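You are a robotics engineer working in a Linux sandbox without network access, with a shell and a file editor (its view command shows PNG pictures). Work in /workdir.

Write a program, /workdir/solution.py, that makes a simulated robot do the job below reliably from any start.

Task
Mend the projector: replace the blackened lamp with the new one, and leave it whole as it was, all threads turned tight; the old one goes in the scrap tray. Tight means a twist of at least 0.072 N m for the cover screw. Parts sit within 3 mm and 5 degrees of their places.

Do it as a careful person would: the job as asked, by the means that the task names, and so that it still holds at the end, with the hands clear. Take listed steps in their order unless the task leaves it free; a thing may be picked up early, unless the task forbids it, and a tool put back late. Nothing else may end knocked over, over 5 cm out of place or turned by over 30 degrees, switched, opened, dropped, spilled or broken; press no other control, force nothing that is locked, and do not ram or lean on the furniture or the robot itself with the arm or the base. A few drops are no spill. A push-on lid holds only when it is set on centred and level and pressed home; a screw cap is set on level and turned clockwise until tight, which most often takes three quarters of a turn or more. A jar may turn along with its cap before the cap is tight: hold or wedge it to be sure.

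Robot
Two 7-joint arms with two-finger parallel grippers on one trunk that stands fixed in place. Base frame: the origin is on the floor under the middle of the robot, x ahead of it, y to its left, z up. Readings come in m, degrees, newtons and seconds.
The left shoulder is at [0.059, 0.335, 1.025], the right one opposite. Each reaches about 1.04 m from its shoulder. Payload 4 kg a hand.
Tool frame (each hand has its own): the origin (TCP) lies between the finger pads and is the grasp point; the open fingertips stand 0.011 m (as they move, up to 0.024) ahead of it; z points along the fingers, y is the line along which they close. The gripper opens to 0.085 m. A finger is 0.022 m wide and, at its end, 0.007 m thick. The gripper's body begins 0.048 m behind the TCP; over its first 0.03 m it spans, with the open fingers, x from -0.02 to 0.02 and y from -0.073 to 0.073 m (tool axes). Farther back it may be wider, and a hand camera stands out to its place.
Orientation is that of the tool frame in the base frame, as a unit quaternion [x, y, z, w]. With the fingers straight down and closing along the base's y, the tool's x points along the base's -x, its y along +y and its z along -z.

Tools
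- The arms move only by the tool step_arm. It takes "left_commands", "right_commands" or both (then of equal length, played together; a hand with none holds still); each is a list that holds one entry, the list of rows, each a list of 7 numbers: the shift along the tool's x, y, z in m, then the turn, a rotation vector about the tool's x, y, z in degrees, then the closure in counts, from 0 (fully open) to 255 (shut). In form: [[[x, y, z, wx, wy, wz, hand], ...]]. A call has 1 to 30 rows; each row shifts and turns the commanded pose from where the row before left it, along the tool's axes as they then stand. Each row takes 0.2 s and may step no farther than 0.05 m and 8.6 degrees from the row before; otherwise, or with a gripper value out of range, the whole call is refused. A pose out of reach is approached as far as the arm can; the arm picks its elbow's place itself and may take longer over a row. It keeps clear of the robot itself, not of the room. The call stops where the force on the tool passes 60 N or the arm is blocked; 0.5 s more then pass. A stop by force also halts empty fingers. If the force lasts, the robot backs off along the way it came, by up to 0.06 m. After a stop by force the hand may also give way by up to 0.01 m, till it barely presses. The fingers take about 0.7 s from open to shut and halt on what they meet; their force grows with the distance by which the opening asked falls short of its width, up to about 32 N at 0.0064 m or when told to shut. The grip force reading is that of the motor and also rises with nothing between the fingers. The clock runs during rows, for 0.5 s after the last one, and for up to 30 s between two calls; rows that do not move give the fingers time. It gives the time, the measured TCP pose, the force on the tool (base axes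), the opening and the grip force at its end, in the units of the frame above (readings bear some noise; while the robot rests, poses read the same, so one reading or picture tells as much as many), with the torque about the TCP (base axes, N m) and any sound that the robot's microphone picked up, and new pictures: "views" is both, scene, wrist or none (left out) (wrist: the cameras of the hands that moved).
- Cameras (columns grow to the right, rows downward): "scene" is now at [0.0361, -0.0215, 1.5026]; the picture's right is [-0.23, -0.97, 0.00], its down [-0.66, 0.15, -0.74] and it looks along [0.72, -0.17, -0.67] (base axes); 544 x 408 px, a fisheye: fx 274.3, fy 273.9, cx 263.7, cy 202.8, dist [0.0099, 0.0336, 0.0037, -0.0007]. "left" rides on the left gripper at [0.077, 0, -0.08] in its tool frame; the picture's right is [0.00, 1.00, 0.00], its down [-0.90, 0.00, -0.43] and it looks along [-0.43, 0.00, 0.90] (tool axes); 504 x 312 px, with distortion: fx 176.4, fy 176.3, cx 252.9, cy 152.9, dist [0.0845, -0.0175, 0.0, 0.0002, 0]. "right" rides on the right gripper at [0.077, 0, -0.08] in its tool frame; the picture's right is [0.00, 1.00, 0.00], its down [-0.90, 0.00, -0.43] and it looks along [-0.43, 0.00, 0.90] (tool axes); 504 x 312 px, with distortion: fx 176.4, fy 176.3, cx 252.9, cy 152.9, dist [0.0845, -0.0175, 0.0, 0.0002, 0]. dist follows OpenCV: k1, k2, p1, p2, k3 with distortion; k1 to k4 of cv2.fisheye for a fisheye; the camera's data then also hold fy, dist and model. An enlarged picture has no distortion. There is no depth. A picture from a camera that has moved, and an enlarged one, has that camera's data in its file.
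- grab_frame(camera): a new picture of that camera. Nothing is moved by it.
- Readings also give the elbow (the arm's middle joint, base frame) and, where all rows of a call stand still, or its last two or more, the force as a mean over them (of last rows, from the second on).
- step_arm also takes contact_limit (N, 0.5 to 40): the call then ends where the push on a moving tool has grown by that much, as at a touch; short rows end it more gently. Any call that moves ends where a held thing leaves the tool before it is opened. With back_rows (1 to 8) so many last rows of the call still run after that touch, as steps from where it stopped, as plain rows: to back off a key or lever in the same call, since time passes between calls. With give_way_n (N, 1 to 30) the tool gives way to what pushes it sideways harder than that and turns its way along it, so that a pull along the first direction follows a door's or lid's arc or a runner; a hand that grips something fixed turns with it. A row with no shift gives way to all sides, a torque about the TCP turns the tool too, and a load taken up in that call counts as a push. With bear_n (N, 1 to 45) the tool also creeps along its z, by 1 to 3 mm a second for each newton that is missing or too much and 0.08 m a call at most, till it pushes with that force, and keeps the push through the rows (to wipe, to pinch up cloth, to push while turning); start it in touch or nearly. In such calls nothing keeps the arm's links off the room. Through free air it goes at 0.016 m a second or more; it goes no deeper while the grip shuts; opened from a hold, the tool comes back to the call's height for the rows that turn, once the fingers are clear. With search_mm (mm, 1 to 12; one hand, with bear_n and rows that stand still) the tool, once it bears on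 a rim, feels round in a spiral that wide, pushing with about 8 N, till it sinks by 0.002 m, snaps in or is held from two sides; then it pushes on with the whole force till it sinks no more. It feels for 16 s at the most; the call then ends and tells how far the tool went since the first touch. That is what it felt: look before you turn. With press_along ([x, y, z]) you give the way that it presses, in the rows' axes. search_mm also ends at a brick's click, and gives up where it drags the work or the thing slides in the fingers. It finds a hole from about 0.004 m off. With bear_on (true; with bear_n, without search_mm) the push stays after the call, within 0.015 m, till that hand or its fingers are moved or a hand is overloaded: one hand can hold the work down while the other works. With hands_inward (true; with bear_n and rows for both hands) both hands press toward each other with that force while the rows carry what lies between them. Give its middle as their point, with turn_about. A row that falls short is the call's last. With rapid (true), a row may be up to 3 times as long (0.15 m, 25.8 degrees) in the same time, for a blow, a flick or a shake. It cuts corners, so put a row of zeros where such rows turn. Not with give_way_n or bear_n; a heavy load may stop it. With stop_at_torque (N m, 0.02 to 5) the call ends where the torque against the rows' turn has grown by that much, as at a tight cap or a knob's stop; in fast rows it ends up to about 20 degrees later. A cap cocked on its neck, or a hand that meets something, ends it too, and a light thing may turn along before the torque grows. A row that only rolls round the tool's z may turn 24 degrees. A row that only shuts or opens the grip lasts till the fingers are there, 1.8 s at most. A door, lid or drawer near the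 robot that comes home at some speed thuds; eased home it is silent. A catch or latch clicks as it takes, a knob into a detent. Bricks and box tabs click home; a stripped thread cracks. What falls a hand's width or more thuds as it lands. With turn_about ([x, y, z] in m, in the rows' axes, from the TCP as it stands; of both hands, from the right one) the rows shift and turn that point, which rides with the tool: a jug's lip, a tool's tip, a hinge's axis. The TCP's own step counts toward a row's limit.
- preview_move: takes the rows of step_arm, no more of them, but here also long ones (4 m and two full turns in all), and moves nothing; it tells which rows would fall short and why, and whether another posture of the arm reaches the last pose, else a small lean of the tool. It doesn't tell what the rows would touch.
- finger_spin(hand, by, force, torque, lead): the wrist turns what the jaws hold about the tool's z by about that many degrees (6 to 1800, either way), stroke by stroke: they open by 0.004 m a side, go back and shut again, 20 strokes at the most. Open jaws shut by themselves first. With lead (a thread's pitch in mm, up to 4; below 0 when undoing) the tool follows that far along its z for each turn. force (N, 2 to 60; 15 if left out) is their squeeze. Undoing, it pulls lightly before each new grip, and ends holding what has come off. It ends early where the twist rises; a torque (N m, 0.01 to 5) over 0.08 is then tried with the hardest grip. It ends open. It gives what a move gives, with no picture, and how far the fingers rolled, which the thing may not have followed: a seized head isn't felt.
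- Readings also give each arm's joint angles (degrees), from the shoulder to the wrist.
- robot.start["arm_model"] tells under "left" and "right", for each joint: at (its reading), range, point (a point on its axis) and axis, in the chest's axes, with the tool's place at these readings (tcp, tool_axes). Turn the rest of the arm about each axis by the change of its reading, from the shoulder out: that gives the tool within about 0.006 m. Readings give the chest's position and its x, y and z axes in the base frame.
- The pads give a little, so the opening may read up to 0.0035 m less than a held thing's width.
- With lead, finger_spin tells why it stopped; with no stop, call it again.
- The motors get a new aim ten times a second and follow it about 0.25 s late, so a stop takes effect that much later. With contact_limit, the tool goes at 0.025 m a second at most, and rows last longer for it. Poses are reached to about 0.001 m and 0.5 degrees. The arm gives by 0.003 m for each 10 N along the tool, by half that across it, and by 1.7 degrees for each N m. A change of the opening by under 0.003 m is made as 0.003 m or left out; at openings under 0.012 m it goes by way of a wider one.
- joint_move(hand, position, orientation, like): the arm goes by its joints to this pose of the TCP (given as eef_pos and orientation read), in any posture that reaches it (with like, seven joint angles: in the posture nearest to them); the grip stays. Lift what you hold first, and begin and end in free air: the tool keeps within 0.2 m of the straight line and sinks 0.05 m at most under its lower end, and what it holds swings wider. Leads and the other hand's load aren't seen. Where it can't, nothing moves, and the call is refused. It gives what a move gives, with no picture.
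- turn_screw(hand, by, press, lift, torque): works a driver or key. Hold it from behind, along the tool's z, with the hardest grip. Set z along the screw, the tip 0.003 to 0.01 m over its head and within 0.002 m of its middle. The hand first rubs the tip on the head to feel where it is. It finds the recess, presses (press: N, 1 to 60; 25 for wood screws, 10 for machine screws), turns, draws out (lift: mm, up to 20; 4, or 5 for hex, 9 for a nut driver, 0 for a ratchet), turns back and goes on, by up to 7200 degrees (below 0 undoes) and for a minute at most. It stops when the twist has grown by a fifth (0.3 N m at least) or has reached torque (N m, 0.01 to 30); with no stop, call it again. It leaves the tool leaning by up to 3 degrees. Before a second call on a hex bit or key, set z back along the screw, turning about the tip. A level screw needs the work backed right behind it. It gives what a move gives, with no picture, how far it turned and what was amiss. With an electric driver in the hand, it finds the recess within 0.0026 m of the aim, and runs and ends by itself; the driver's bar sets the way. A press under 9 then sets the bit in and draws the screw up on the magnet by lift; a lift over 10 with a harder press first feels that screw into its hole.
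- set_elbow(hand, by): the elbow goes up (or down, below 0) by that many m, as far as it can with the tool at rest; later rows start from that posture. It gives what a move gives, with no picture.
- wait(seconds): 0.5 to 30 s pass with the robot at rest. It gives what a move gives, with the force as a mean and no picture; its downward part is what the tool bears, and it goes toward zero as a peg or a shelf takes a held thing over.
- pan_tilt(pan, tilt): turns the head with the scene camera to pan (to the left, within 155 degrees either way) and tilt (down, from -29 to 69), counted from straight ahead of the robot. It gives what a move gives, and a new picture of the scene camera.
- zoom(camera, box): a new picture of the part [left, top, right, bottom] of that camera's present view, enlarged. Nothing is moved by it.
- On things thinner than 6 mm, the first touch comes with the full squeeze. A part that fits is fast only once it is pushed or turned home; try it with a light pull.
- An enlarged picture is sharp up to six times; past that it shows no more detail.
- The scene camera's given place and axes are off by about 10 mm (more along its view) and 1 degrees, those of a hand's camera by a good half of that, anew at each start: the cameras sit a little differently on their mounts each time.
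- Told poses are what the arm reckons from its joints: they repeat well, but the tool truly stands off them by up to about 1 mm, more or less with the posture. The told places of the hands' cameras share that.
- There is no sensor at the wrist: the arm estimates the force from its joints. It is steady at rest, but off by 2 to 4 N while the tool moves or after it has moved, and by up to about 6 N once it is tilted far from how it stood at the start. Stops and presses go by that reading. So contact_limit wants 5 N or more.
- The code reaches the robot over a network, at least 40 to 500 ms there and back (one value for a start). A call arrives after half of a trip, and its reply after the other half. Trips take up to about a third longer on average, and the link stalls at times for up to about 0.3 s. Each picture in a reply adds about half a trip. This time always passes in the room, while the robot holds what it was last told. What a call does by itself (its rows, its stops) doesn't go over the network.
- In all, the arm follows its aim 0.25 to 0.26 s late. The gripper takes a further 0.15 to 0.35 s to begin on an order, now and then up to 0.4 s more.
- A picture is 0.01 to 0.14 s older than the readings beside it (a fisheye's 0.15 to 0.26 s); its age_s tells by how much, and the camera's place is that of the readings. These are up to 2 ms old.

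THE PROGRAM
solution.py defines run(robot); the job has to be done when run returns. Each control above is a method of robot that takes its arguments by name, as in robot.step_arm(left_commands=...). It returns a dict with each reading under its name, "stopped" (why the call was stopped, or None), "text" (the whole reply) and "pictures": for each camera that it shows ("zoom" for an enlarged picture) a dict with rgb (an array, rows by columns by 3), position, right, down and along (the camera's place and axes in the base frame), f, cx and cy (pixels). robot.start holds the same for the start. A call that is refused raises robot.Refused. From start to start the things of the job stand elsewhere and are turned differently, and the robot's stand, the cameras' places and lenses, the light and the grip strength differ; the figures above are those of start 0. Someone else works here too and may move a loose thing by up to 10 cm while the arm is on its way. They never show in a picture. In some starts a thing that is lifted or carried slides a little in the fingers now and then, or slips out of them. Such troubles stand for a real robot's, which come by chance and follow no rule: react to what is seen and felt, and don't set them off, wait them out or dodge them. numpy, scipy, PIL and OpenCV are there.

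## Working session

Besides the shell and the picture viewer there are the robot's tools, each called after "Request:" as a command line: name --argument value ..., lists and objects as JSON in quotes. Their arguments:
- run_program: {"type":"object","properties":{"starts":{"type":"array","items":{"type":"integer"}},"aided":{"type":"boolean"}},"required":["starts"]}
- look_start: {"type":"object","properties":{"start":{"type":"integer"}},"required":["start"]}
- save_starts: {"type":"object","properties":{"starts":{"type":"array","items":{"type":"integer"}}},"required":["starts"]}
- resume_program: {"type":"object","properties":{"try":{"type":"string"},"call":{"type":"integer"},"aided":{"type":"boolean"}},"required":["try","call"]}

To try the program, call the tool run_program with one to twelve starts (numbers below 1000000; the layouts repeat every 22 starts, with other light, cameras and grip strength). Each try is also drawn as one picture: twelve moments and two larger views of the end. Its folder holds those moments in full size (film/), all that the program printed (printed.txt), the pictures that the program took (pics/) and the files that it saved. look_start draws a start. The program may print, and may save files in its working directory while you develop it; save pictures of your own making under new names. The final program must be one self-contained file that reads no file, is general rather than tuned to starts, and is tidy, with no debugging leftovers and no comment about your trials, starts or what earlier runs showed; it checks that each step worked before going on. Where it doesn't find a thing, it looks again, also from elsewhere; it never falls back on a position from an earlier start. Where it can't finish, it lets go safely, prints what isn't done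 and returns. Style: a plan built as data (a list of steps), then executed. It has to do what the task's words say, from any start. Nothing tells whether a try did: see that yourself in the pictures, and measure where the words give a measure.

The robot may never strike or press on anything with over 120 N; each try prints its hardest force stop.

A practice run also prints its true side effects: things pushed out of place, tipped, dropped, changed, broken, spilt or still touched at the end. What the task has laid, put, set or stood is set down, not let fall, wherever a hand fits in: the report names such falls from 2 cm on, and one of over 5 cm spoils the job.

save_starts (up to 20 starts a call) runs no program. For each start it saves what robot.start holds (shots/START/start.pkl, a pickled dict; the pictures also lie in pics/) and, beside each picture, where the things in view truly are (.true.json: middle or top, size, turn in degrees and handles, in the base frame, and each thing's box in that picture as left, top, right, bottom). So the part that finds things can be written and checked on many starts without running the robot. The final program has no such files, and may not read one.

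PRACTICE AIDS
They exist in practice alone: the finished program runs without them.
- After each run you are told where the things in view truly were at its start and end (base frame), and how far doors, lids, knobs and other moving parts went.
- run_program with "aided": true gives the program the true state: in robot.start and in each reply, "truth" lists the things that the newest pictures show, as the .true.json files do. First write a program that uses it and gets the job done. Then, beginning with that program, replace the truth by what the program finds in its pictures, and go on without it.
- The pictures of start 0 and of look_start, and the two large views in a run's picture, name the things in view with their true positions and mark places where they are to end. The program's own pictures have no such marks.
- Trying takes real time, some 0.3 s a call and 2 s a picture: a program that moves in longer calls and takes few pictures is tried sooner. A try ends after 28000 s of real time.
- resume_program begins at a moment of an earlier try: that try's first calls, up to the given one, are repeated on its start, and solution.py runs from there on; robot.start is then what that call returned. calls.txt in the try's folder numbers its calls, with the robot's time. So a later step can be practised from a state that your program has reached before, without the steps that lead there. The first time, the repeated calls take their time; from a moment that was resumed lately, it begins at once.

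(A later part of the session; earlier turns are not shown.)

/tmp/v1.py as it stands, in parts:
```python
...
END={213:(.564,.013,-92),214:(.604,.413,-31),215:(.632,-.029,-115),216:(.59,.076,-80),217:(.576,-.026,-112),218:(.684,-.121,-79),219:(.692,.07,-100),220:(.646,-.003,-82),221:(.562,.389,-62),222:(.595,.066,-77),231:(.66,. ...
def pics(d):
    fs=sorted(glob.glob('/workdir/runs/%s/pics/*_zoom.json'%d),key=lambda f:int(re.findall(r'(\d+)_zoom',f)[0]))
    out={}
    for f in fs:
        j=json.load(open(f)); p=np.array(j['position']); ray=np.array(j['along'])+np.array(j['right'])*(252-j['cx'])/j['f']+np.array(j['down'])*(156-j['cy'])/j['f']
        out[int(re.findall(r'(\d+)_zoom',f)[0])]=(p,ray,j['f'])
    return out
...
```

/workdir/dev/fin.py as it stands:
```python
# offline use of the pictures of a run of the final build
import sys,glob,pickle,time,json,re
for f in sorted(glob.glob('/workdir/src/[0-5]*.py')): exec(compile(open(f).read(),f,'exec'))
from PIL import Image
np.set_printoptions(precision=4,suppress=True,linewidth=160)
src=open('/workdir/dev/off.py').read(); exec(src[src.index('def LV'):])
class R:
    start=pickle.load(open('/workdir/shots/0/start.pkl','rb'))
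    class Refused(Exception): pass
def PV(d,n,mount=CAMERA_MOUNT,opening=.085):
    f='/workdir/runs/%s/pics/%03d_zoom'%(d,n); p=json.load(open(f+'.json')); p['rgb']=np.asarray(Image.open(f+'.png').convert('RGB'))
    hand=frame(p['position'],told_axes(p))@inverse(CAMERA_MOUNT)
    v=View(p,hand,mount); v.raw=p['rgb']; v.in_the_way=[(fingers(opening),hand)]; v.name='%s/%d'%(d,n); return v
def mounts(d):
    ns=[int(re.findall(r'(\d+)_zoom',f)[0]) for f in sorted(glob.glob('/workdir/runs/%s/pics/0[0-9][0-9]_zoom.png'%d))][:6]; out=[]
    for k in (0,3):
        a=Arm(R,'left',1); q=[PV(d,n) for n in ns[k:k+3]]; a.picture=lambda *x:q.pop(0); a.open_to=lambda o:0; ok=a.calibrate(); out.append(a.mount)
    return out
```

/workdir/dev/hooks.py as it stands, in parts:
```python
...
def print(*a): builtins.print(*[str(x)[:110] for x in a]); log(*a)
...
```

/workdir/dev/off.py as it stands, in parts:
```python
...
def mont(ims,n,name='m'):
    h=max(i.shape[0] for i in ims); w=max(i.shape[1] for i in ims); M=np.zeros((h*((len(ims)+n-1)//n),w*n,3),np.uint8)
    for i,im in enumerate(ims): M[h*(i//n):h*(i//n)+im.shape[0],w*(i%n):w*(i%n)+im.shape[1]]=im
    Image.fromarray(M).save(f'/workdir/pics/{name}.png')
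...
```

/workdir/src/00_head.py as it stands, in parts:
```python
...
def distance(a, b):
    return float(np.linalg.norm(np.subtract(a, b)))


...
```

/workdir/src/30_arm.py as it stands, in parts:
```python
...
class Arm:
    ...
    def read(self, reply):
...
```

View /workdir/runs/080_start214/film.png

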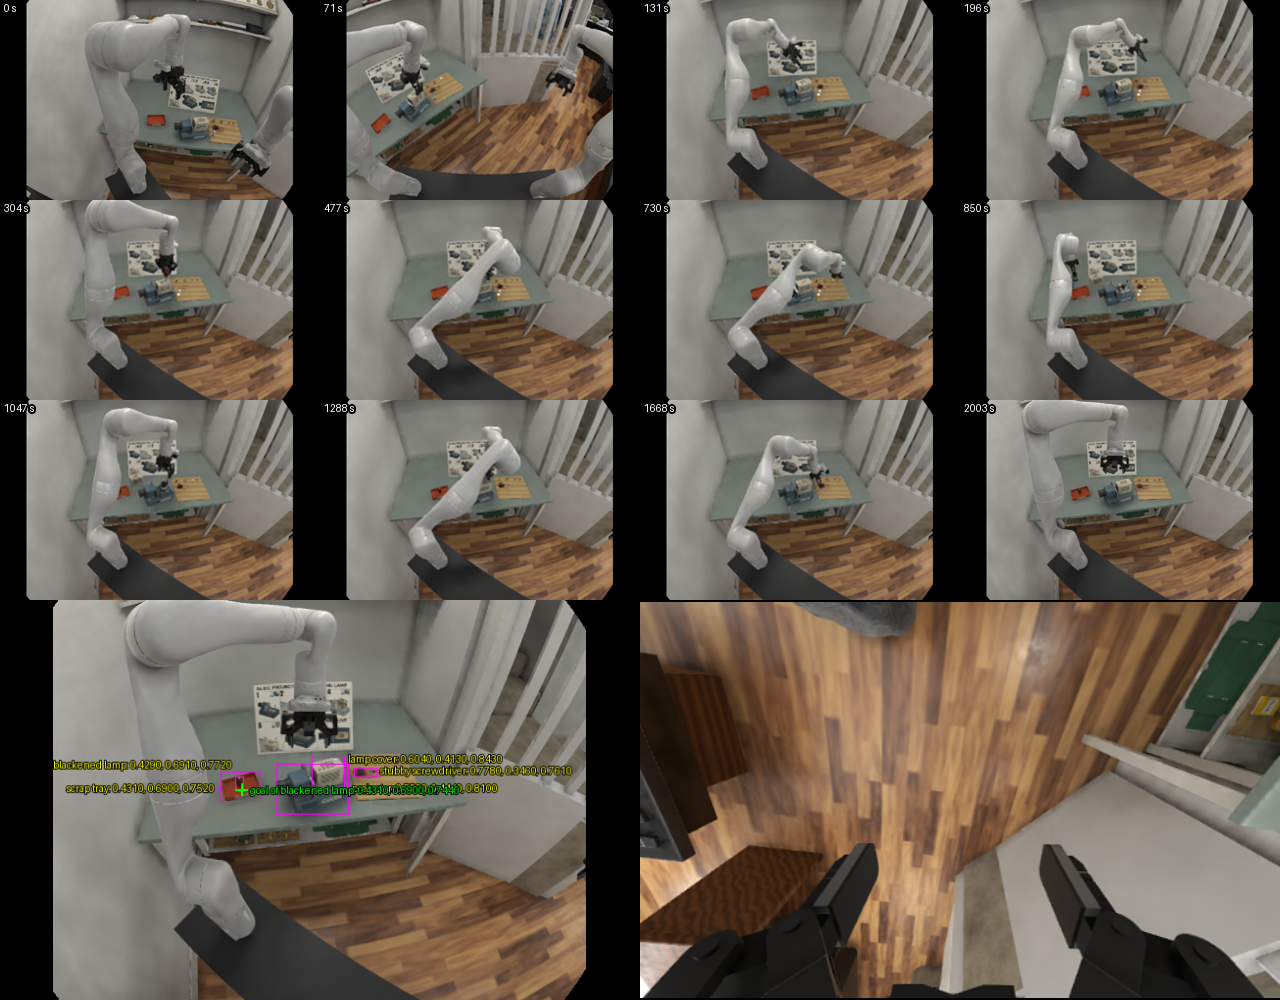

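View /workdir/runs/080_start217/film.png

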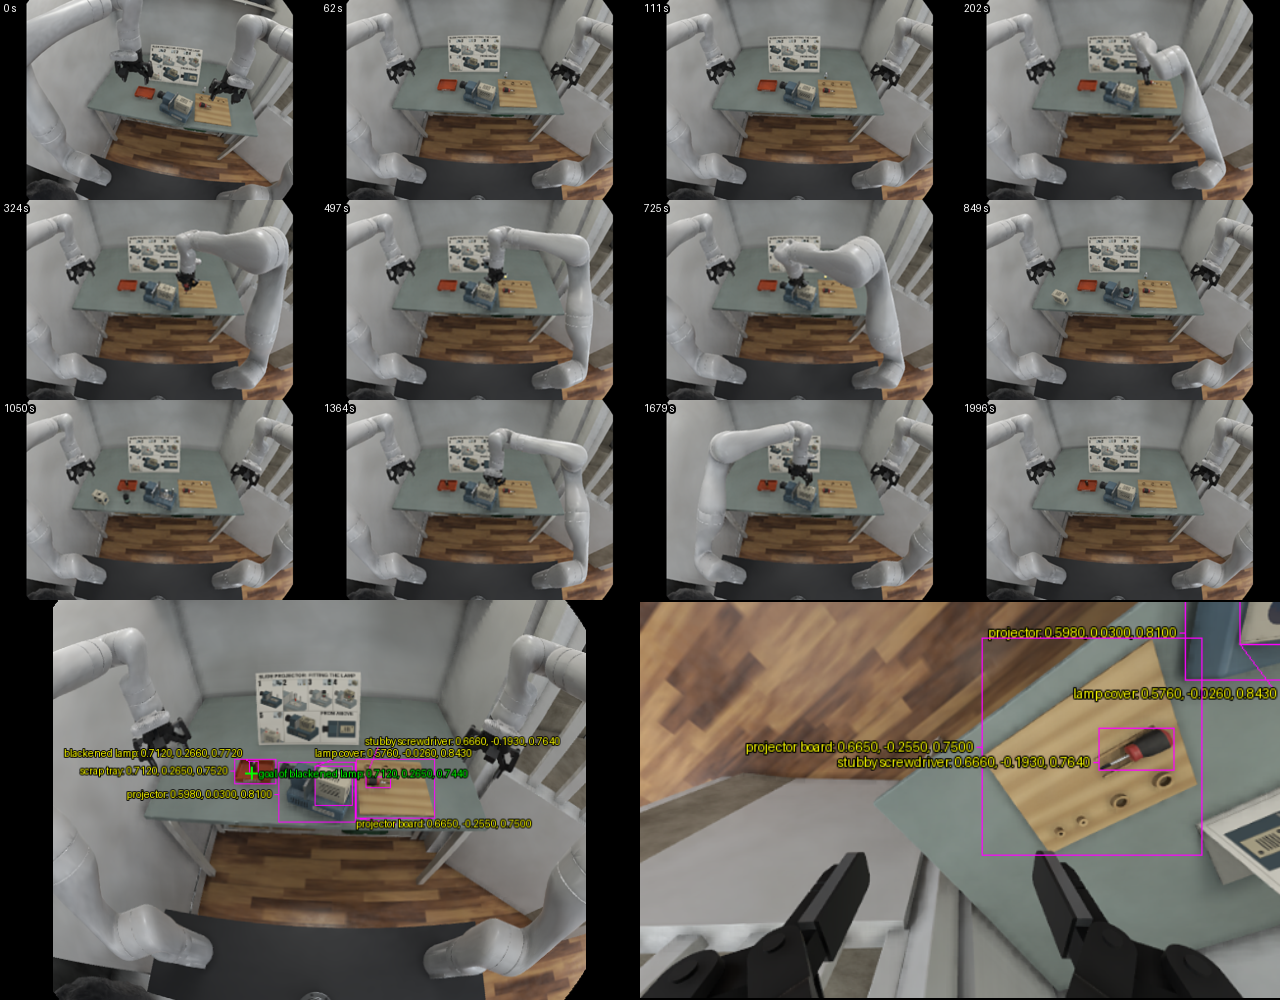

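```bash
cd /workdir && md5sum solution.py solution_080.py && wc -l solution.py && cat /tmp/v1.py; ls; ls -d */080* 2>/dev/null | head -20
```

```text
c2ea16d48bdbb3fca4132140d35547b4  solution.py
c2ea16d48bdbb3fca4132140d35547b4  solution_080.py
2249 solution.py
# per start: last picture of the shield in its seat, of the lamp in its seat, and the last looks at both screw heads
exec(open('/workdir/dev/fin.py').read())
END={213:(.564,.013,-92),214:(.604,.413,-31),215:(.632,-.029,-115),216:(.59,.076,-80),217:(.576,-.026,-112),218:(.684,-.121,-79),219:(.692,.07,-100),220:(.646,-.003,-82),221:(.562,.389,-62),222:(.595,.066,-77),231:(.66,.024,-100),252:(.565,.386,-45)}
def pics(d):
    fs=sorted(glob.glob('/workdir/runs/%s/pics/*_zoom.json'%d),key=lambda f:int(re.findall(r'(\d+)_zoom',f)[0]))
    out={}
    for f in fs:
        j=json.load(open(f)); p=np.array(j['position']); ray=np.array(j['along'])+np.array(j['right'])*(252-j['cx'])/j['f']+np.array(j['down'])*(156-j['cy'])/j['f']
        out[int(re.findall(r'(\d+)_zoom',f)[0])]=(p,ray,j['f'])
    return out
if __name__=='__main__':
    d=sys.argv[1]; P=pics(d); ns=[n for n in P if int(sys.argv[2])<=n<=int(sys.argv[3])]; last=None; keep=[]
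    for n in ns:
        if last is None or distance(P[n][0],last)>.004: keep.append(n)
        last=P[n][0]
    keep=keep[:int(sys.argv[4])] if len(sys.argv)>4 else keep; print(max(P),keep); ims=[]
    for n in keep:
        im=cv2.resize(PV(d,n).raw,(302,187),interpolation=cv2.INTER_AREA); cv2.putText(im,str(n),(3,14),0,.5,(255,255,0)); ims.append(im)
    mont(ims,5)
__pycache__
big.py
build.sh
dev
last.sh
lay.py
lay2.py
lg.sh
mk.sh
mont.py
pics
resume.sh
runs
shots
smoke.sh
solution.py
solution_078.py
solution_080.py
src
src_old
src_old2
src_old3
src_old_044
src_old_048
src_old_050
src_old_054
src_old_062
src_old_063
src_old_067
src_old_068
src_old_070
src_old_072
src_old_074
src_old_076
src_old_078
start0
sum.sh
runs/080_start213
runs/080_start214
runs/080_start215
runs/080_start216
runs/080_start217
runs/080_start218
runs/080_start219
runs/080_start220
runs/080_start221
runs/080_start222
runs/080_start231
runs/080_start252
```

```bash
cd /workdir && ls runs/080_start215 runs/080_start215/film; cat runs/080_start215/printed.txt | tail -40; for s in 213 214 215 216 217 218 219 220 221 222 231 252; do echo "== $s"; tail -4 runs/080_start$s/printed.txt; done; sed -n 1,60p dev/fin.py
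```

```text
runs/080_start215:
calls.txt
film
film.png
pics
printed.txt
solution.py

runs/080_start215/film:
00_0s.png
01_54s.png
02_105s.png
03_168s.png
04_266s.png
05_414s.png
06_672s.png
07_796s.png
08_962s.png
09_1186s.png
10_1460s.png
11_1787s.png
The projector is mended.
== 213
Could not put the second screw back and run it in: no way to get at the screw.
Not done: put the second screw back and run it in; tighten the cover screws; put the screwdriver back; slide the projector back to its place.
== 214
The projector is mended.
== 215
The projector is mended.
== 216
The projector is mended.
== 217
The projector is mended.
== 218
The projector is mended.
== 219
The projector is mended.
== 220
The projector is mended.
== 221
The projector is mended.
== 222
The projector is mended.
== 231
The projector is mended.
== 252
The projector is mended.
# offline use of the pictures of a run of the final build
import sys,glob,pickle,time,json,re
for f in sorted(glob.glob('/workdir/src/[0-5]*.py')): exec(compile(open(f).read(),f,'exec'))
from PIL import Image
np.set_printoptions(precision=4,suppress=True,linewidth=160)
src=open('/workdir/dev/off.py').read(); exec(src[src.index('def LV'):])
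class R:
    start=pickle.load(open('/workdir/shots/0/start.pkl','rb'))
    class Refused(Exception): pass
def PV(d,n,mount=CAMERA_MOUNT,opening=.085):
    f='/workdir/runs/%s/pics/%03d_zoom'%(d,n); p=json.load(open(f+'.json')); p['rgb']=np.asarray(Image.open(f+'.png').convert('RGB'))
    hand=frame(p['position'],told_axes(p))@inverse(CAMERA_MOUNT)
    v=View(p,hand,mount); v.raw=p['rgb']; v.in_the_way=[(fingers(opening),hand)]; v.name='%s/%d'%(d,n); return v
def mounts(d):
    ns=[int(re.findall(r'(\d+)_zoom',f)[0]) for f in sorted(glob.glob('/workdir/runs/%s/pics/0[0-9][0-9]_zoom.png'%d))][:6]; out=[]
    for k in (0,3):
        a=Arm(R,'left',1); q=[PV(d,n) for n in ns[k:k+3]]; a.picture=lambda *x:q.pop(0); a.open_to=lambda o:0; ok=a.calibrate(); out.append(a.mount)
    return out
```

```bash
cd /workdir && cat src/60_plan*; ls src
```

```text
# ---------------------------------------------------------------------------------------------------- the plan

Step = namedtuple("Step", "task action arguments")
ATTEMPTS = 6

PLAN = [
    Step("set up the hand cameras", Job.get_ready, ()),
    Step("find the projector, the scrap tray, the screwdriver, the new lamp and the pegs", Job.survey, ()),
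    Step("slide the projector within reach", Job.bring_projector_near, ()),
    Step("stand the new lamp within reach", Job.stand_ready, ("new_lamp",)),
    Step("break the cover screws loose", Job.drive_screws, (LOOSEN,)),
    Step("lay the screwdriver down", Job.put_driver_back, ()),
    Step("undo the first screw", Job.undo_screw, (0,)),
    Step("stand the first screw in its peg", Job.park_screw, (0,)),
    Step("undo the second screw", Job.undo_screw, (1,)),
    Step("stand the second screw in its peg", Job.park_screw, (1,)),
    Step("take the cover off", Job.set_aside, ("cover",)),
    Step("take the heat shield off", Job.set_aside, ("shield",)),
    Step("put the blackened lamp in the scrap tray", Job.scrap_old_lamp, ()),
    Step("fit the new lamp", Job.fit_part, ("new_lamp",)),
    Step("put the heat shield back", Job.fit_part, ("shield",)),
    Step("put the cover back", Job.fit_part, ("cover",)),
    Step("put the first screw back and run it in", Job.run_screw_in, (0,)),
    Step("put the second screw back and run it in", Job.run_screw_in, (1,)),
    Step("tighten the cover screws", Job.drive_screws, (TIGHTEN,)),
    Step("put the screwdriver back", Job.put_driver_back, ()),
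    Step("slide the projector back to its place", Job.slide_projector_back, ()),
    Step("take the hands clear", Job.withdraw, ()),
]

RETREAT = [
    Step("lift the hands", Job.recover, ()),
    Step("put away what is held", Job.put_away, ()),
    Step("empty the hands", Job.empty_hands, ()),
    Step("take the hands clear", Job.withdraw, ()),
]


def perform(job, step, refused):
    """Carry the step out, beginning it anew after a mishap, and tell whether it got done."""
    trouble = None
    for _ in range(ATTEMPTS):
        try:
            if trouble:
                job.recover()
            step.action(job, *step.arguments)
            return True
        except (Trouble, refused) as mishap:
            trouble = mishap
    print(f"Could not {step.task}: {trouble}.")
    return False


def run(robot):
    job = Job(robot)
    for number, step in enumerate(PLAN):
        if not perform(job, step, robot.Refused):
            for measure in RETREAT:
                perform(job, measure, robot.Refused)
            print("Not done: " + "; ".join(left.task for left in PLAN[number:-1]) + ".")
            return
    print("The projector is mended.")
00_head.py
10_parts.py
20_vision.py
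30_arm.py
40_bench.py
50_job.py
60_plan.py
```

```bash
cd /workdir && wc -l runs/080_start215/calls.txt && sed -n 1,12p runs/080_start215/calls.txt | cut -c1-220 && grep -n -E "finger_spin|turn_screw" runs/080_start215/calls.txt | cut -c1-200 | head -60; ls runs/080_start215/pics | wc -l; ls runs/080_start215/pics | tail -5; cat runs/080_start215/pics/$(ls runs/080_start215/pics | grep zoom.json | tail -1)
```

```text
1090 runs/080_start215/calls.txt
1 2.2 s step_arm
2 3.2 s step_arm
3 5.6 s step_arm
4 6.6 s step_arm
5 6.7 s zoom
6 6.8 s zoom
7 7.0 s zoom
8 7.2 s zoom
9 7.4 s zoom
10 7.5 s zoom
11 8.7 s pan_tilt
12 8.9 s zoom
414
995_zoom.png
996_zoom.json
996_zoom.png
997_zoom.json
997_zoom.png
{"position": [0.6416, 0.0051, 1.0491], "right": [-0.498, -0.8671, -0.0019], "down": [-0.8355, 0.4793, 0.2688], "along": [-0.2322, 0.1355, -0.9632], "f": 1065.7, "cx": 227.6, "cy": 448.0, "age_s": 0.075}
```

```bash
cd /workdir && grep -n "def " src/50_job.py | head -120
```

```text
26:def slant_of(grip):
31:def swivelled(grip, by):
35:def standing(grip, point, heading):
42:def short_of(hand):
48:    def __init__(self, robot):
52:    def hole_of(self, screw):
55:    def nearest_arm(self, point):
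60:    def get_ready(self):
69:    def survey(self):
78:    def bring_projector_near(self):
80:        def reach(pull):
83:        def option(pull):
94:    def slide_projector_back(self):
98:    def stand_ready(self, name):
109:    def drive_screws(self, way):
121:    def undo_screw(self, number):
130:    def park_screw(self, number):
139:    def set_aside(self, name):
146:    def scrap_old_lamp(self):
155:    def fit_part(self, name):
161:    def run_screw_in(self, number):
175:    def withdraw(self):
180:    def put_away(self):
188:    def empty_hands(self):
199:    def mind_the_leaflet(self):
206:    def slide_projector(self, by):
219:    def seats(self, part):
222:    def is_in_tray(self, part):
225:    def move_to_free_spot(self, part):
227:        def upright(place):
236:    def halfway_places(self, part, stance, goals, let_go_in=None):
250:    def take_driver(self):
252:        def is_handy(pose):
270:    def ready_driver(self):
280:    def swivel_driver(self, arm, slant):
282:        def hands(spot, heading, veer, count):
289:        def option(way):
312:    def driver_is_back(self):
319:    def put_driver_back(self):
338:    def find_tip(self, arm, screw, heading):
352:    def find_recess(self, arm, mouth):
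365:    def drive(self, arm, screw, way, lag):
367:        def plan():
387:    def see(self, arm, shapes, pose, turns=(0,), reach=0.003):
393:    def look_into(self, socket, outlook=FROM_ABOVE):
395:        def plan():
400:    def check_socket(self, arm, screw):
408:    def find_screw(self, screw):
422:    def move_driver_from(self, point, radius):
435:    def nudge_screw(self, screw):
437:        def options(arm, heading, sign, tilt, aside):
465:    def take_screw(self, screw, anchor, places):
467:        def plan():
506:    def let_screw_go(self, arm):
515:    def insert_screw(self, arm, socket):
517:        def plan():
538:    def lay_screw(self, screw):
553:    def move_screw(self, screw, goal):
575:    def slots_of(self, screw):
587:    def is_driven(self, screw, way):
595:    def spin(self, screw, way, strokes, angle=STROKE):
597:        def plan():
605:        def feel(pose):
```

```bash
cd /workdir && sed -n 100,175p src/50_job.py; sed -n 360,386p src/50_job.py; sed -n 573,660p src/50_job.py
```

```text
        part = getattr(self, name)
        for _ in range(4):
            self.find(part)
            upright = is_upright(part.origin if self.holder(part) else part.pose)
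            if upright and self.can_carry(part, self.projector, self.seats(part)):
                return
            self.move_to_free_spot(part)
        raise Trouble(f"the {part.name} cannot be stood up within reach")

    def drive_screws(self, way):
        """Turn both screws with the driver, till their slots are seen to have gone round far enough."""
        lag = 0  # of the bit's blades behind the fingers, if they have the handle by its corners
        for screw in [screw for screw in self.screws if not self.is_driven(screw, way)]:
            for _ in range(4):
                self.drive(self.ready_driver(), screw, way, lag)
                if self.is_driven(screw, way):
                    break
                lag += FULL_TURN - PLAY - way * screw.driven
            else:
                raise Trouble("the driver does not turn the screw")

    def undo_screw(self, number):
        height = 0
        for _ in range(4):
            strokes = max(round((THREAD_LENGTH - height) / RISE_PER_STROKE), 1) + 1
            height, kept_hold = self.spin(self.screws[number], LOOSEN, strokes)
            if (kept_hold and height > 0.85 * THREAD_LENGTH) or height < -THREAD_LENGTH:
                return
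        raise Trouble("the screw does not come up")

    def park_screw(self, number):
        screw = self.screws[number]
        try:
            self.move_screw(screw, screw.peg)
        except HeldFast:
            self.recover()
            self.spin(screw, LOOSEN, 4)
            raise

    def set_aside(self, name):
        part = getattr(self, name)
        self.find(part)
        if self.holder(part) or level_distance(part.centre, self.projector.pose[:3, 3]) < 0.05:
            yaws = yaw_of(self.projector.pose) + np.array([0, 30, -30, 60, -60])
            self.carry(part, None, self.free_places(part, part.stances[0], yaws))

    def scrap_old_lamp(self):
        lamp, spots = self.old_lamp, [0 * X, 0.025 * X, -0.025 * X]
        self.find(lamp)
        if not self.is_in_tray(lamp):
            standing = is_upright(lamp.origin if self.holder(lamp) else lamp.pose)
            self.carry(lamp, self.tray, lamp.places(spots, lamp.stances[0 if standing else 1], ALL_ROUND))
        if not self.is_in_tray(lamp):
            raise Trouble("the blackened lamp is not in the tray")

    def fit_part(self, name):
        part = getattr(self, name)
        if part not in self.fitted:
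            self.stand_ready(name)
            self.carry(part, self.projector, self.seats(part))

    def run_screw_in(self, number):
        """Put the screw in its hole and spin it in, till it is down and the fingers slip on it."""
        screw = self.screws[number]
        self.move_screw(screw, screw.hole)
        for strokes in (7, 3, 3, 3):
            height = self.spin(screw, TIGHTEN, strokes)[0]
            self.check_socket(self.look_into(screw.hole), screw)
            if height < 0.0008:
                before = self.slots_of(screw)
                kept_hold = self.spin(screw, TIGHTEN, 1, 45)[1]
                if kept_hold and abs(wrapped(self.slots_of(screw) - before, 90)) < 12:
                    return
        raise Trouble("the screw does not go down")

    def withdraw(self):
            if (arm.pose @ arm.grip)[2, 3] - mouth[2] < IN_THE_RECESS:
                return pressing
            arm.move(shifted(arm.pose, 0.01 * Z))
        raise Trouble("the screwdriver's tip does not find the recess")

    def drive(self, arm, screw, way, lag):
        """Set the upright driver into the screw, and turn it."""
        def plan():
            easiest = arm.bearing_to(self.hole_of(screw)) - angle / 2
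            heading = easiest + wrapped(yaw_of(self.projector.pose) + screw.slots + way * (lag - LEAD) - easiest, 90)
            return Option(0, arm, standing(arm.grip, self.hole_of(screw) + 0.025 * Z, heading))

        angle = way * (LEAD + FULL_TURN) - screw.driven
        hand = self.approach(self.projector, plan, lambda option: option.pose).pose
        arm.check_grip()
        if not self.find_tip(arm, screw, bearing(hand[:3, 0])) and slant_of(arm.grip) < -6:
            self.swivel_driver(arm, 0)
            raise Trouble("the screwdriver's handle hides its tip")
        pressing = self.find_recess(arm, self.hole_of(screw))
        tip = apply(arm.pose, arm.grip[:3, 3])
        arm.play(arm.rows(arc(arm.pose, tip, angle, 2.5)), **pressing)
        arm.play(arm.rows(arc(arm.pose, tip, -way * 5, 2.5)))
        arm.feel_to(shifted(arm.pose, 0.012 * Z), 0.002, 30)
        arm.move(shifted(arm.pose, 0.02 * Z))

    # The screws.

        raise Trouble("the screw cannot be stood up")

    def slots_of(self, screw):
        """Look into the screw's head, aslant if it glares from above, and return the bearing of its slots."""
        matches = []
        for outlook in (FROM_ABOVE, *ASLANT):
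            if best(matches).score < CLEAR_MATCH:
                arm = self.look_into(screw.hole, outlook)
                head = self.see(arm, HEAD_TOP, screw.hole.mouth).pose
                matches.append(self.see(arm, CROSS, head, range(0, 90, 6), 0.0005))
        if best(matches).score < FAIR_MATCH:
            raise Trouble("the slots of the screw cannot be made out")
        return yaw_of(inverse(self.projector.pose) @ best(matches).pose)

    def is_driven(self, screw, way):
        """Look how far the screw has been turned since the fingers last spun it, and tell whether that is enough."""
        if way * screw.driven < ENOUGH_TURN:
            before, screw.slots = screw.slots, self.slots_of(screw)
            if before is not None:
                screw.driven += way * (wrapped(way * (screw.slots - before) - 30, 90) + 30)
        return way * screw.driven >= ENOUGH_TURN

    def spin(self, screw, way, strokes, angle=STROKE):
        """Turn the screw with the fingertips.  Returns its height over its seat, and whether they kept hold of it."""
        def plan():
            hole, options = self.hole_of(screw), []
            for arm, tilt in product(self.arms, np.arange(0, 12, 0.5)):
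                hand = pointing(arm.bearing_to(hole), tilt, 180)
                hand = shifted(hand, hole - fingertips_ahead(0) * hand[:3, 2])
                options.append(Option(arm.strain(hand) + arm.strain(shifted(hand, 0.012 * Z)) + 5 * tilt, arm, hand))
            return cheapest(options, "no hand reaches the screw")

        def feel(pose):
            """The height at which the shut fingertips touch something near the pose."""
            arm.open_to(0)
            arm.move(shifted(pose, 0.013 * Z))
            if not arm.touch_down(0.025):
                raise Trouble("the cover is not where it was seen")
            touched = arm.pose[2, 3]
            arm.move(shifted(pose, 0.013 * Z))
            return touched

        _, arm, hand, _ = self.approach(self.projector, plan, lambda at: at.arm.drawn_in(shifted(at.pose, 0.035 * Z)))
        top = feel(shifted(hand, 0.021 * unit(apply(self.projector.pose, COVER_TOP * Z) - self.hole_of(screw))))
        if abs(top - hand[2, 3]) > 0.003:
            raise Trouble("the cover is not at the height where it was seen")
        arm.move(shifted(hand, 0.013 * Z))
        screw.slots, screw.driven = None, 0
        over_cover = 0.0009 - 0.005 * np.hypot(*hand[:2, 2])
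        grasp = shifted(hand, (top + over_cover - hand[2, 3]) * Z) @ turn(way * angle / 2 * Z)
        arm.open_to(0.017)
        arm.roll_to(grasp, way)
        arm.feel_to(shifted(grasp, MM * Z), 0.002)
        arm.settle(grasp)
        for _ in range(strokes):
            arm.open_to(0)
            if arm.opening > 0.003:
                arm.roll_to(grasp @ turn(-way * angle * Z), -way)
            kept_hold = arm.opening > 0.003
            arm.open_to(0.017)
            arm.roll_to(grasp, way)
            if not kept_hold:
                break
        arm.move(shifted(grasp, 0.012 * Z))
        arm.roll_to(hand, -way)
        height = feel(hand) - top - SEATED_HEIGHT
        arm.move(arm.drawn_in(shifted(hand, 0.035 * Z)))
        arm.open_to(FULL_OPENING)
        return height, kept_hold
```

```bash
cd /workdir && awk '{print $4}' runs/080_start215/calls.txt | sort | uniq -c; grep -n "def fit_part" -A8 src/50_job.py; grep -n "def " src/40_bench.py
```

```text
     11 pan_tilt
     24 set_elbow
    862 step_arm
    193 zoom
155:    def fit_part(self, name):
156-        part = getattr(self, name)
157-        if part not in self.fitted:
158-            self.stand_ready(name)
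159-            self.carry(part, self.projector, self.seats(part))
160-
161-    def run_screw_in(self, number):
162-        """Put the screw in its hole and spin it in, till it is down and the fingers slip on it."""
163-        screw = self.screws[number]
20:def cheapest(options, trouble):
27:def clearance(boxes, obstacles):
37:    def __init__(self, robot):
62:    def rest(self, arm):
67:    def make_way(self):
72:    def go(self, arm, pose):
79:    def passing_height(self, pose):
82:    def carrying_height(self, arm, obstacles, pose):
90:    def recover(self):
101:    def holder(self, part):
104:    def usable_arms(self):
107:    def known(self, *but):
110:    def obstacles(self, *but):
116:    def obstacles_at(self, part, pose):
123:    def middle_of_work(self):
127:    def effort(self, arm, pose, opening, obstacles, least_gap=0.003, rise=HOVER):
139:    def grip_effort(self, arm, pose, hold, obstacles):
144:    def note(self, part, pose):
156:    def note_table(self, height):
162:    def marks(self, part, close):
171:    def what_hides(self, part):
175:    def with_what_hides(self, view, part):
190:    def viewpoint(self, part, pose, point, away, slants, tried=()):
205:    def floor_under(self, point):
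212:    def ground_in(self, view, point):
218:    def is_mistaken(self, part, pose):
223:    def appearances(self, part, pose):
236:    def examine(self, arm, part, guess, roughly=False):
248:    def believe(self, part, match):
255:    def verify(self, part, guesses):
273:    def lookouts(self, arm):
277:    def overviews(self):
286:    def sight(self, part, views):
293:    def floor_along(self, view, pixel):
303:    def specks_near(self, screw):
324:    def search(self, part):
332:    def find(self, part):
343:    def confirm(self, arm, part):
348:    def approach(self, thing, plan, lookout):
359:    def free_places(self, part, stance, yaws):
361:        def has_room(place):
389:    def choose_place(self, arm, part, hold, grip, anchor, places):
396:    def choose_grasp(self, part, pose, anchor, places, arms=None):
412:    def can_carry(self, part, anchor, places):
418:    def seize(self, part, anchor, places, arms=None):
420:        def plan():
441:    def take(self, part, anchor, places, arms=None):
457:    def put(self, arm, anchor, places):
461:        def plan():
465:        def hand_at(place, lift):
468:        def beside(option):
497:    def let_go(self, arm):
504:    def push_home(self, arm, seat, pressing):
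512:    def check_seat(self, arm, part):
524:    def carry(self, part, anchor, places):
```

```bash
cd /workdir && cat > /tmp/v2.py <<'EOF'
exec(open('/tmp/v1.py').read().split("if __name__")[0])
for s in END:
    if s==213: continue
    d='080_start%d'%s; P=pics(d); last=None; out=[]
    for n,(p,ray,f) in P.items():
        if last is not None and distance(p,last)<.004: continue
        last=p
        if ray[2]>-.2: continue
        a=p+ray*(0.87-p[2])/ray[2]
        out.append((n,a))
    print(s,END[s],' '.join('%d(%.2f,%.2f)'%(n,a[0],a[1]) for n,a in out[-14:]))
EOF
python3 /tmp/v2.py
```

```text
214 (0.604, 0.413, -31) 1048(0.79,0.33) 1052(0.59,0.68) 1064(0.59,0.69) 1070(0.59,0.65) 1096(0.71,0.28) 1101(0.61,0.41) 1105(0.63,0.39) 1125(0.60,0.41) 1131(0.60,0.41) 1136(0.56,0.43) 1149(0.59,0.41) 1156(0.72,0.32) 1172(0.77,0.33) 1184(0.78,0.32)
215 (0.632, -0.029, -115) 1007(0.64,-0.03) 1022(0.68,-0.22) 1047(0.64,-0.22) 1053(0.63,-0.03) 1057(0.62,-0.07) 1071(0.63,-0.03) 1079(0.63,-0.02) 1084(0.63,-0.04) 1088(0.63,-0.03) 1091(0.64,0.00) 1106(0.63,-0.02) 1115(0.63,-0.27) 1132(0.68,-0.21) 1141(0.68,-0.22)
216 (0.59, 0.076, -80) 1026(0.59,0.07) 1032(0.58,0.08) 1046(0.68,-0.13) 1073(0.63,-0.13) 1078(0.60,0.08) 1082(0.59,0.04) 1096(0.59,0.07) 1103(0.58,0.08) 1108(0.58,0.07) 1112(0.58,0.07) 1115(0.58,0.10) 1130(0.58,0.08) 1140(0.62,-0.18) 1157(0.67,-0.12)
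217 (0.576, -0.026, -112) 971(0.58,-0.02) 985(0.67,-0.20) 1011(0.62,-0.25) 1016(0.58,-0.03) 1020(0.55,-0.06) 1034(0.57,-0.02) 1043(0.57,-0.02) 1048(0.58,-0.04) 1052(0.58,-0.03) 1055(0.58,-0.00) 1069(0.57,-0.02) 1077(0.62,-0.30) 1094(0.67,-0.20) 1106(0.67,-0.21)
218 (0.684, -0.121, -79) 1028(0.67,-0.11) 1034(0.68,-0.12) 1040(0.67,-0.11) 1051(0.68,-0.32) 1077(0.61,-0.32) 1083(0.68,-0.12) 1087(0.68,-0.16) 1101(0.68,-0.12) 1107(0.68,-0.11) 1111(0.67,-0.08) 1126(0.68,-0.11) 1132(0.63,-0.27) 1149(0.68,-0.32) 1161(0.67,-0.33)
219 (0.692, 0.07, -100) 1062(0.66,-0.07) 1065(0.60,-0.15) 1084(0.61,-0.19) 1110(0.61,-0.13) 1116(0.60,0.04) 1120(0.60,-0.01) 1133(0.61,0.03) 1139(0.61,0.04) 1143(0.61,0.07) 1156(0.61,0.04) 1163(0.62,-0.23) 1179(0.66,-0.12) 1202(0.61,0.04) 1216(0.69,0.08)
220 (0.646, -0.003, -82) 913(0.64,0.01) 919(0.65,-0.01) 925(0.64,0.01) 938(0.67,-0.20) 963(0.61,-0.20) 969(0.65,-0.01) 973(0.65,-0.05) 987(0.65,-0.01) 994(0.65,0.00) 998(0.64,0.02) 1012(0.64,-0.00) 1020(0.62,-0.25) 1036(0.67,-0.19) 1049(0.67,-0.20)
221 (0.562, 0.389, -62) 978(0.55,0.39) 984(0.57,0.38) 990(0.56,0.39) 998(0.76,0.32) 1024(0.69,0.24) 1030(0.57,0.39) 1034(0.58,0.35) 1048(0.56,0.38) 1055(0.56,0.39) 1059(0.54,0.41) 1073(0.55,0.40) 1083(0.72,0.29) 1101(0.76,0.32) 1113(0.77,0.31)
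222 (0.595, 0.066, -77) 1049(0.58,0.07) 1055(0.59,0.06) 1061(0.59,0.07) 1076(0.66,-0.12) 1104(0.57,-0.17) 1109(0.60,0.07) 1113(0.60,0.03) 1127(0.60,0.06) 1135(0.60,0.08) 1139(0.58,0.10) 1153(0.59,0.07) 1161(0.60,-0.21) 1180(0.66,-0.12) 1193(0.66,-0.13)
231 (0.66, 0.024, -100) 924(0.61,0.02) 930(0.61,0.03) 947(0.68,-0.16) 974(0.62,-0.20) 979(0.61,0.02) 983(0.59,-0.02) 998(0.60,0.02) 1006(0.60,0.03) 1010(0.61,0.05) 1024(0.60,0.03) 1032(0.62,-0.25) 1050(0.68,-0.15) 1070(0.61,0.01) 1084(0.66,0.01)
252 (0.565, 0.386, -45) 1182(0.56,0.38) 1188(0.58,0.38) 1194(0.56,0.38) 1202(0.77,0.32) 1228(0.68,0.25) 1234(0.58,0.38) 1238(0.59,0.35) 1251(0.57,0.38) 1256(0.57,0.38) 1260(0.53,0.41) 1274(0.55,0.39) 1280(0.69,0.30) 1297(0.77,0.32) 1309(0.77,0.31)
```

```bash
cd /workdir && cat > /tmp/v3.py <<'EOF'
exec(open('/tmp/v1.py').read().split("if __name__")[0])
C={214:(.595,.41),215:(.63,-.028),216:(.585,.075),217:(.575,-.025),218:(.68,-.115),219:(.608,.037),220:(.648,-.003),221:(.558,.388),222:(.592,.066),231:(.604,.024),252:(.562,.383)}
ims=[]
for s in map(int,sys.argv[1:]):
    d='080_start%d'%s; P=pics(d); last=None; out=[]
    for n,(p,ray,f) in P.items():
        if last is not None and distance(p,last)<.004: continue
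        last=p
        if ray[2]>-.2: continue
        a=p+ray*(0.86-p[2])/ray[2]
        if np.hypot(a[0]-C[s][0],a[1]-C[s][1])<.035 and .36*max(P)<n<.78*max(P): out.append(n)
    print(s,out)
    for n in out:
        im=cv2.resize(PV(d,n).raw,(240,149),interpolation=cv2.INTER_AREA); cv2.putText(im,'%d/%d'%(s,n),(3,14),0,.5,(255,255,0)); ims.append(im)
mont(ims,7)
EOF
python3 /tmp/v3.py 214 215 216
```

```text
214 [443, 480, 517, 569, 604, 639, 717, 735, 790, 799, 827, 853, 871, 921]
215 [459, 499, 538, 573, 635, 669, 710, 753, 770, 825, 834, 859, 883]
216 [444, 499, 537, 572, 611, 660, 693, 724, 771, 791, 845, 853, 880, 910]
```

View /workdir/pics/m.png

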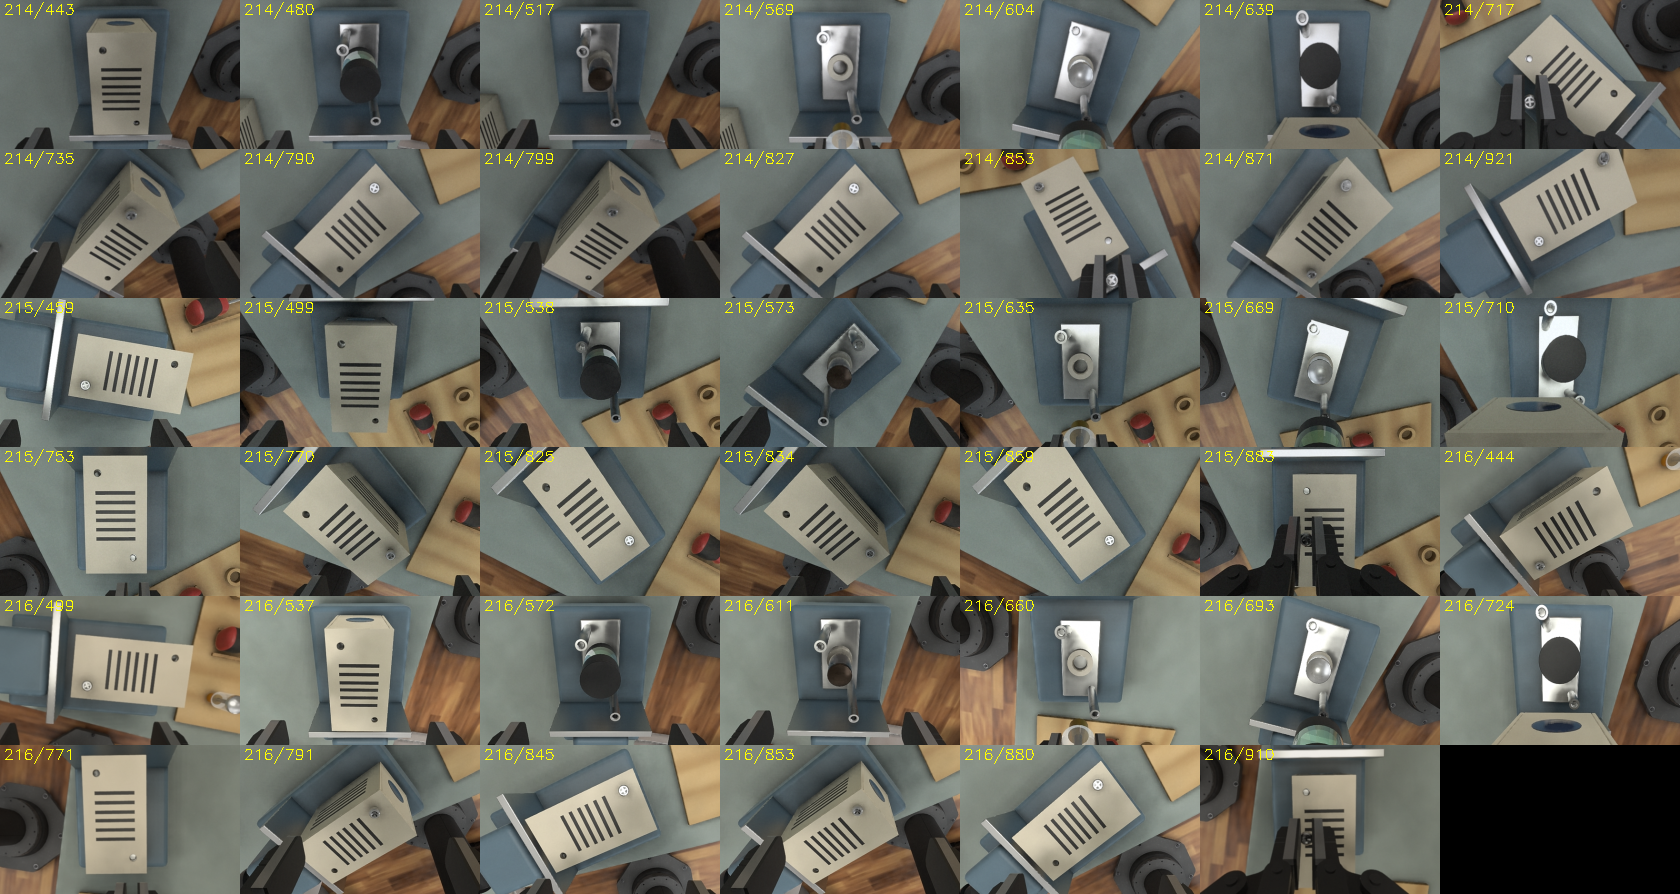

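```bash
cd /workdir && sed -i 's/\.36\*max(P)<n<\.78\*max(P)/.44*max(P)<n<.68*max(P)/' /tmp/v3.py && sed -i 's/(240,149)/(200,124)/; s/mont(ims,7)/mont(ims,9)/' /tmp/v3.py && python3 /tmp/v3.py 217 218 219 220 221 222 231 252
```

```text
217 [513, 569, 571, 608, 643, 694, 711]
218 [536, 573, 610, 663, 704, 740, 782]
219 [565, 601, 651, 699, 734, 782, 799]
220 [493, 547, 588, 590, 621, 667, 679, 685]
221 [523, 559, 613, 615, 649, 684, 728]
222 [545, 582, 621, 667, 710, 744, 787]
231 [481, 510, 554, 588, 628, 674, 689]
252 [621, 673, 849, 886]
```

View /workdir/pics/m.png

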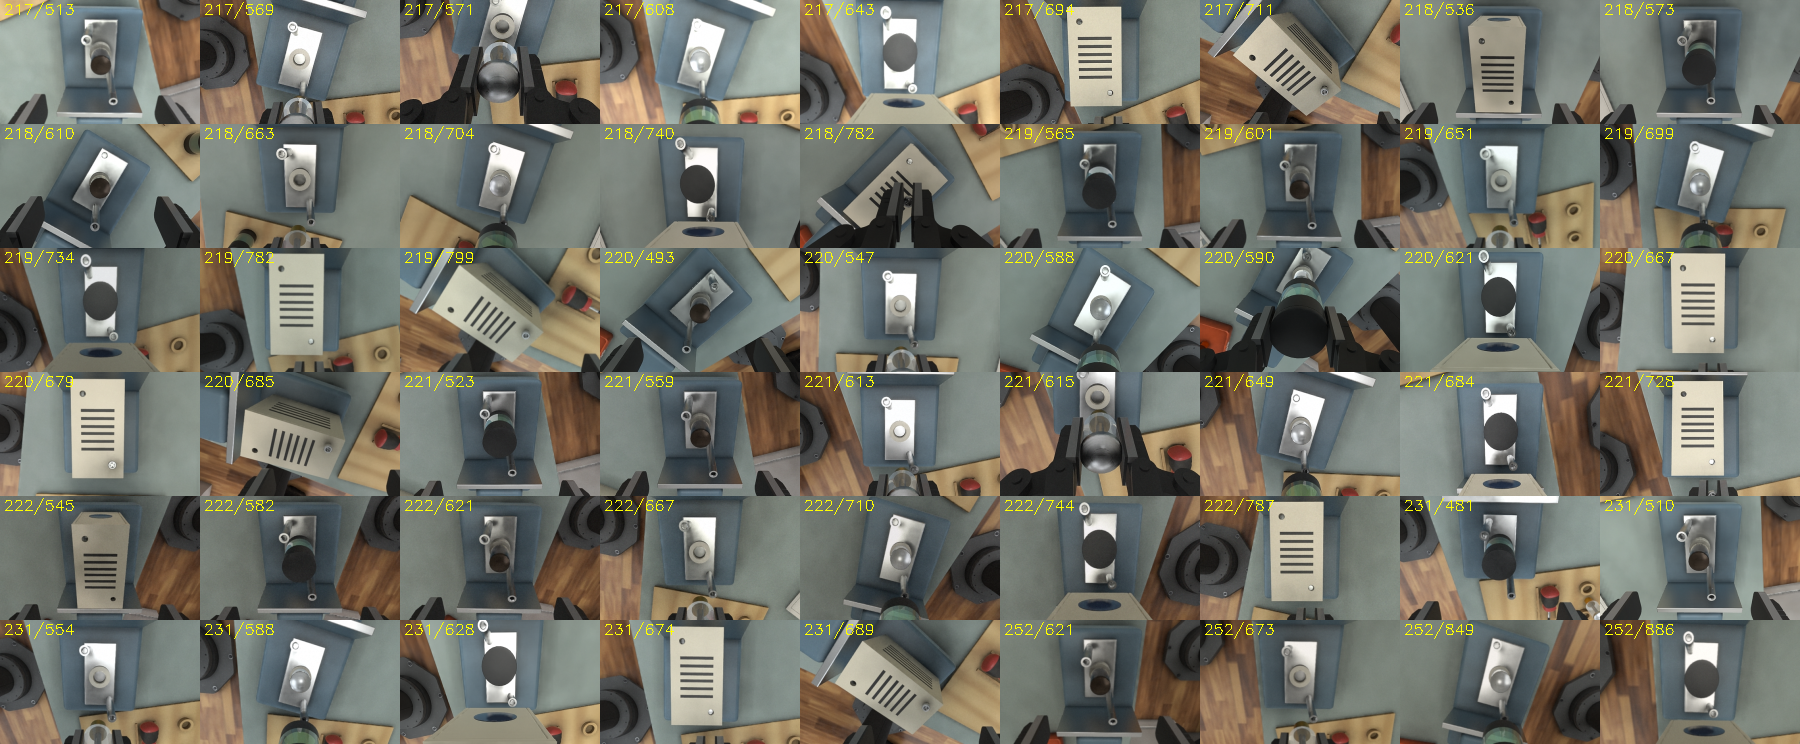

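```bash
cd /workdir && python3 /tmp/v1.py 080_start252 670 850 35 && cp pics/m.png pics/m252.png && python3 /tmp/v1.py 080_start214 985 1200 25 && cp pics/m.png pics/m214.png; for s in 214 215 216 217 218 219 220 221 222 231 252; do echo $s $(tail -1 runs/080_start$s/calls.txt); done
```

```text
1309 [673, 675, 699, 707, 727, 744, 752, 756, 775, 782, 789, 795, 799, 815, 830, 835, 849]
1184 [1005, 1013, 1019, 1025, 1031, 1038, 1048, 1052, 1064, 1070, 1086, 1096, 1101, 1105, 1125, 1131, 1136, 1149, 1156, 1166, 1172, 1184]
214 1129 2002.5 s set_elbow
215 1090 1786.6 s set_elbow
216 1116 2050.6 s set_elbow
217 1053 1996.0 s set_elbow
218 1110 1789.8 s set_elbow
219 1162 2283.9 s step_arm
220 1000 1692.9 s set_elbow
221 1059 1883.2 s set_elbow
222 1139 2181.1 s set_elbow
231 1031 1683.3 s step_arm
252 1254 2146.9 s step_arm
```

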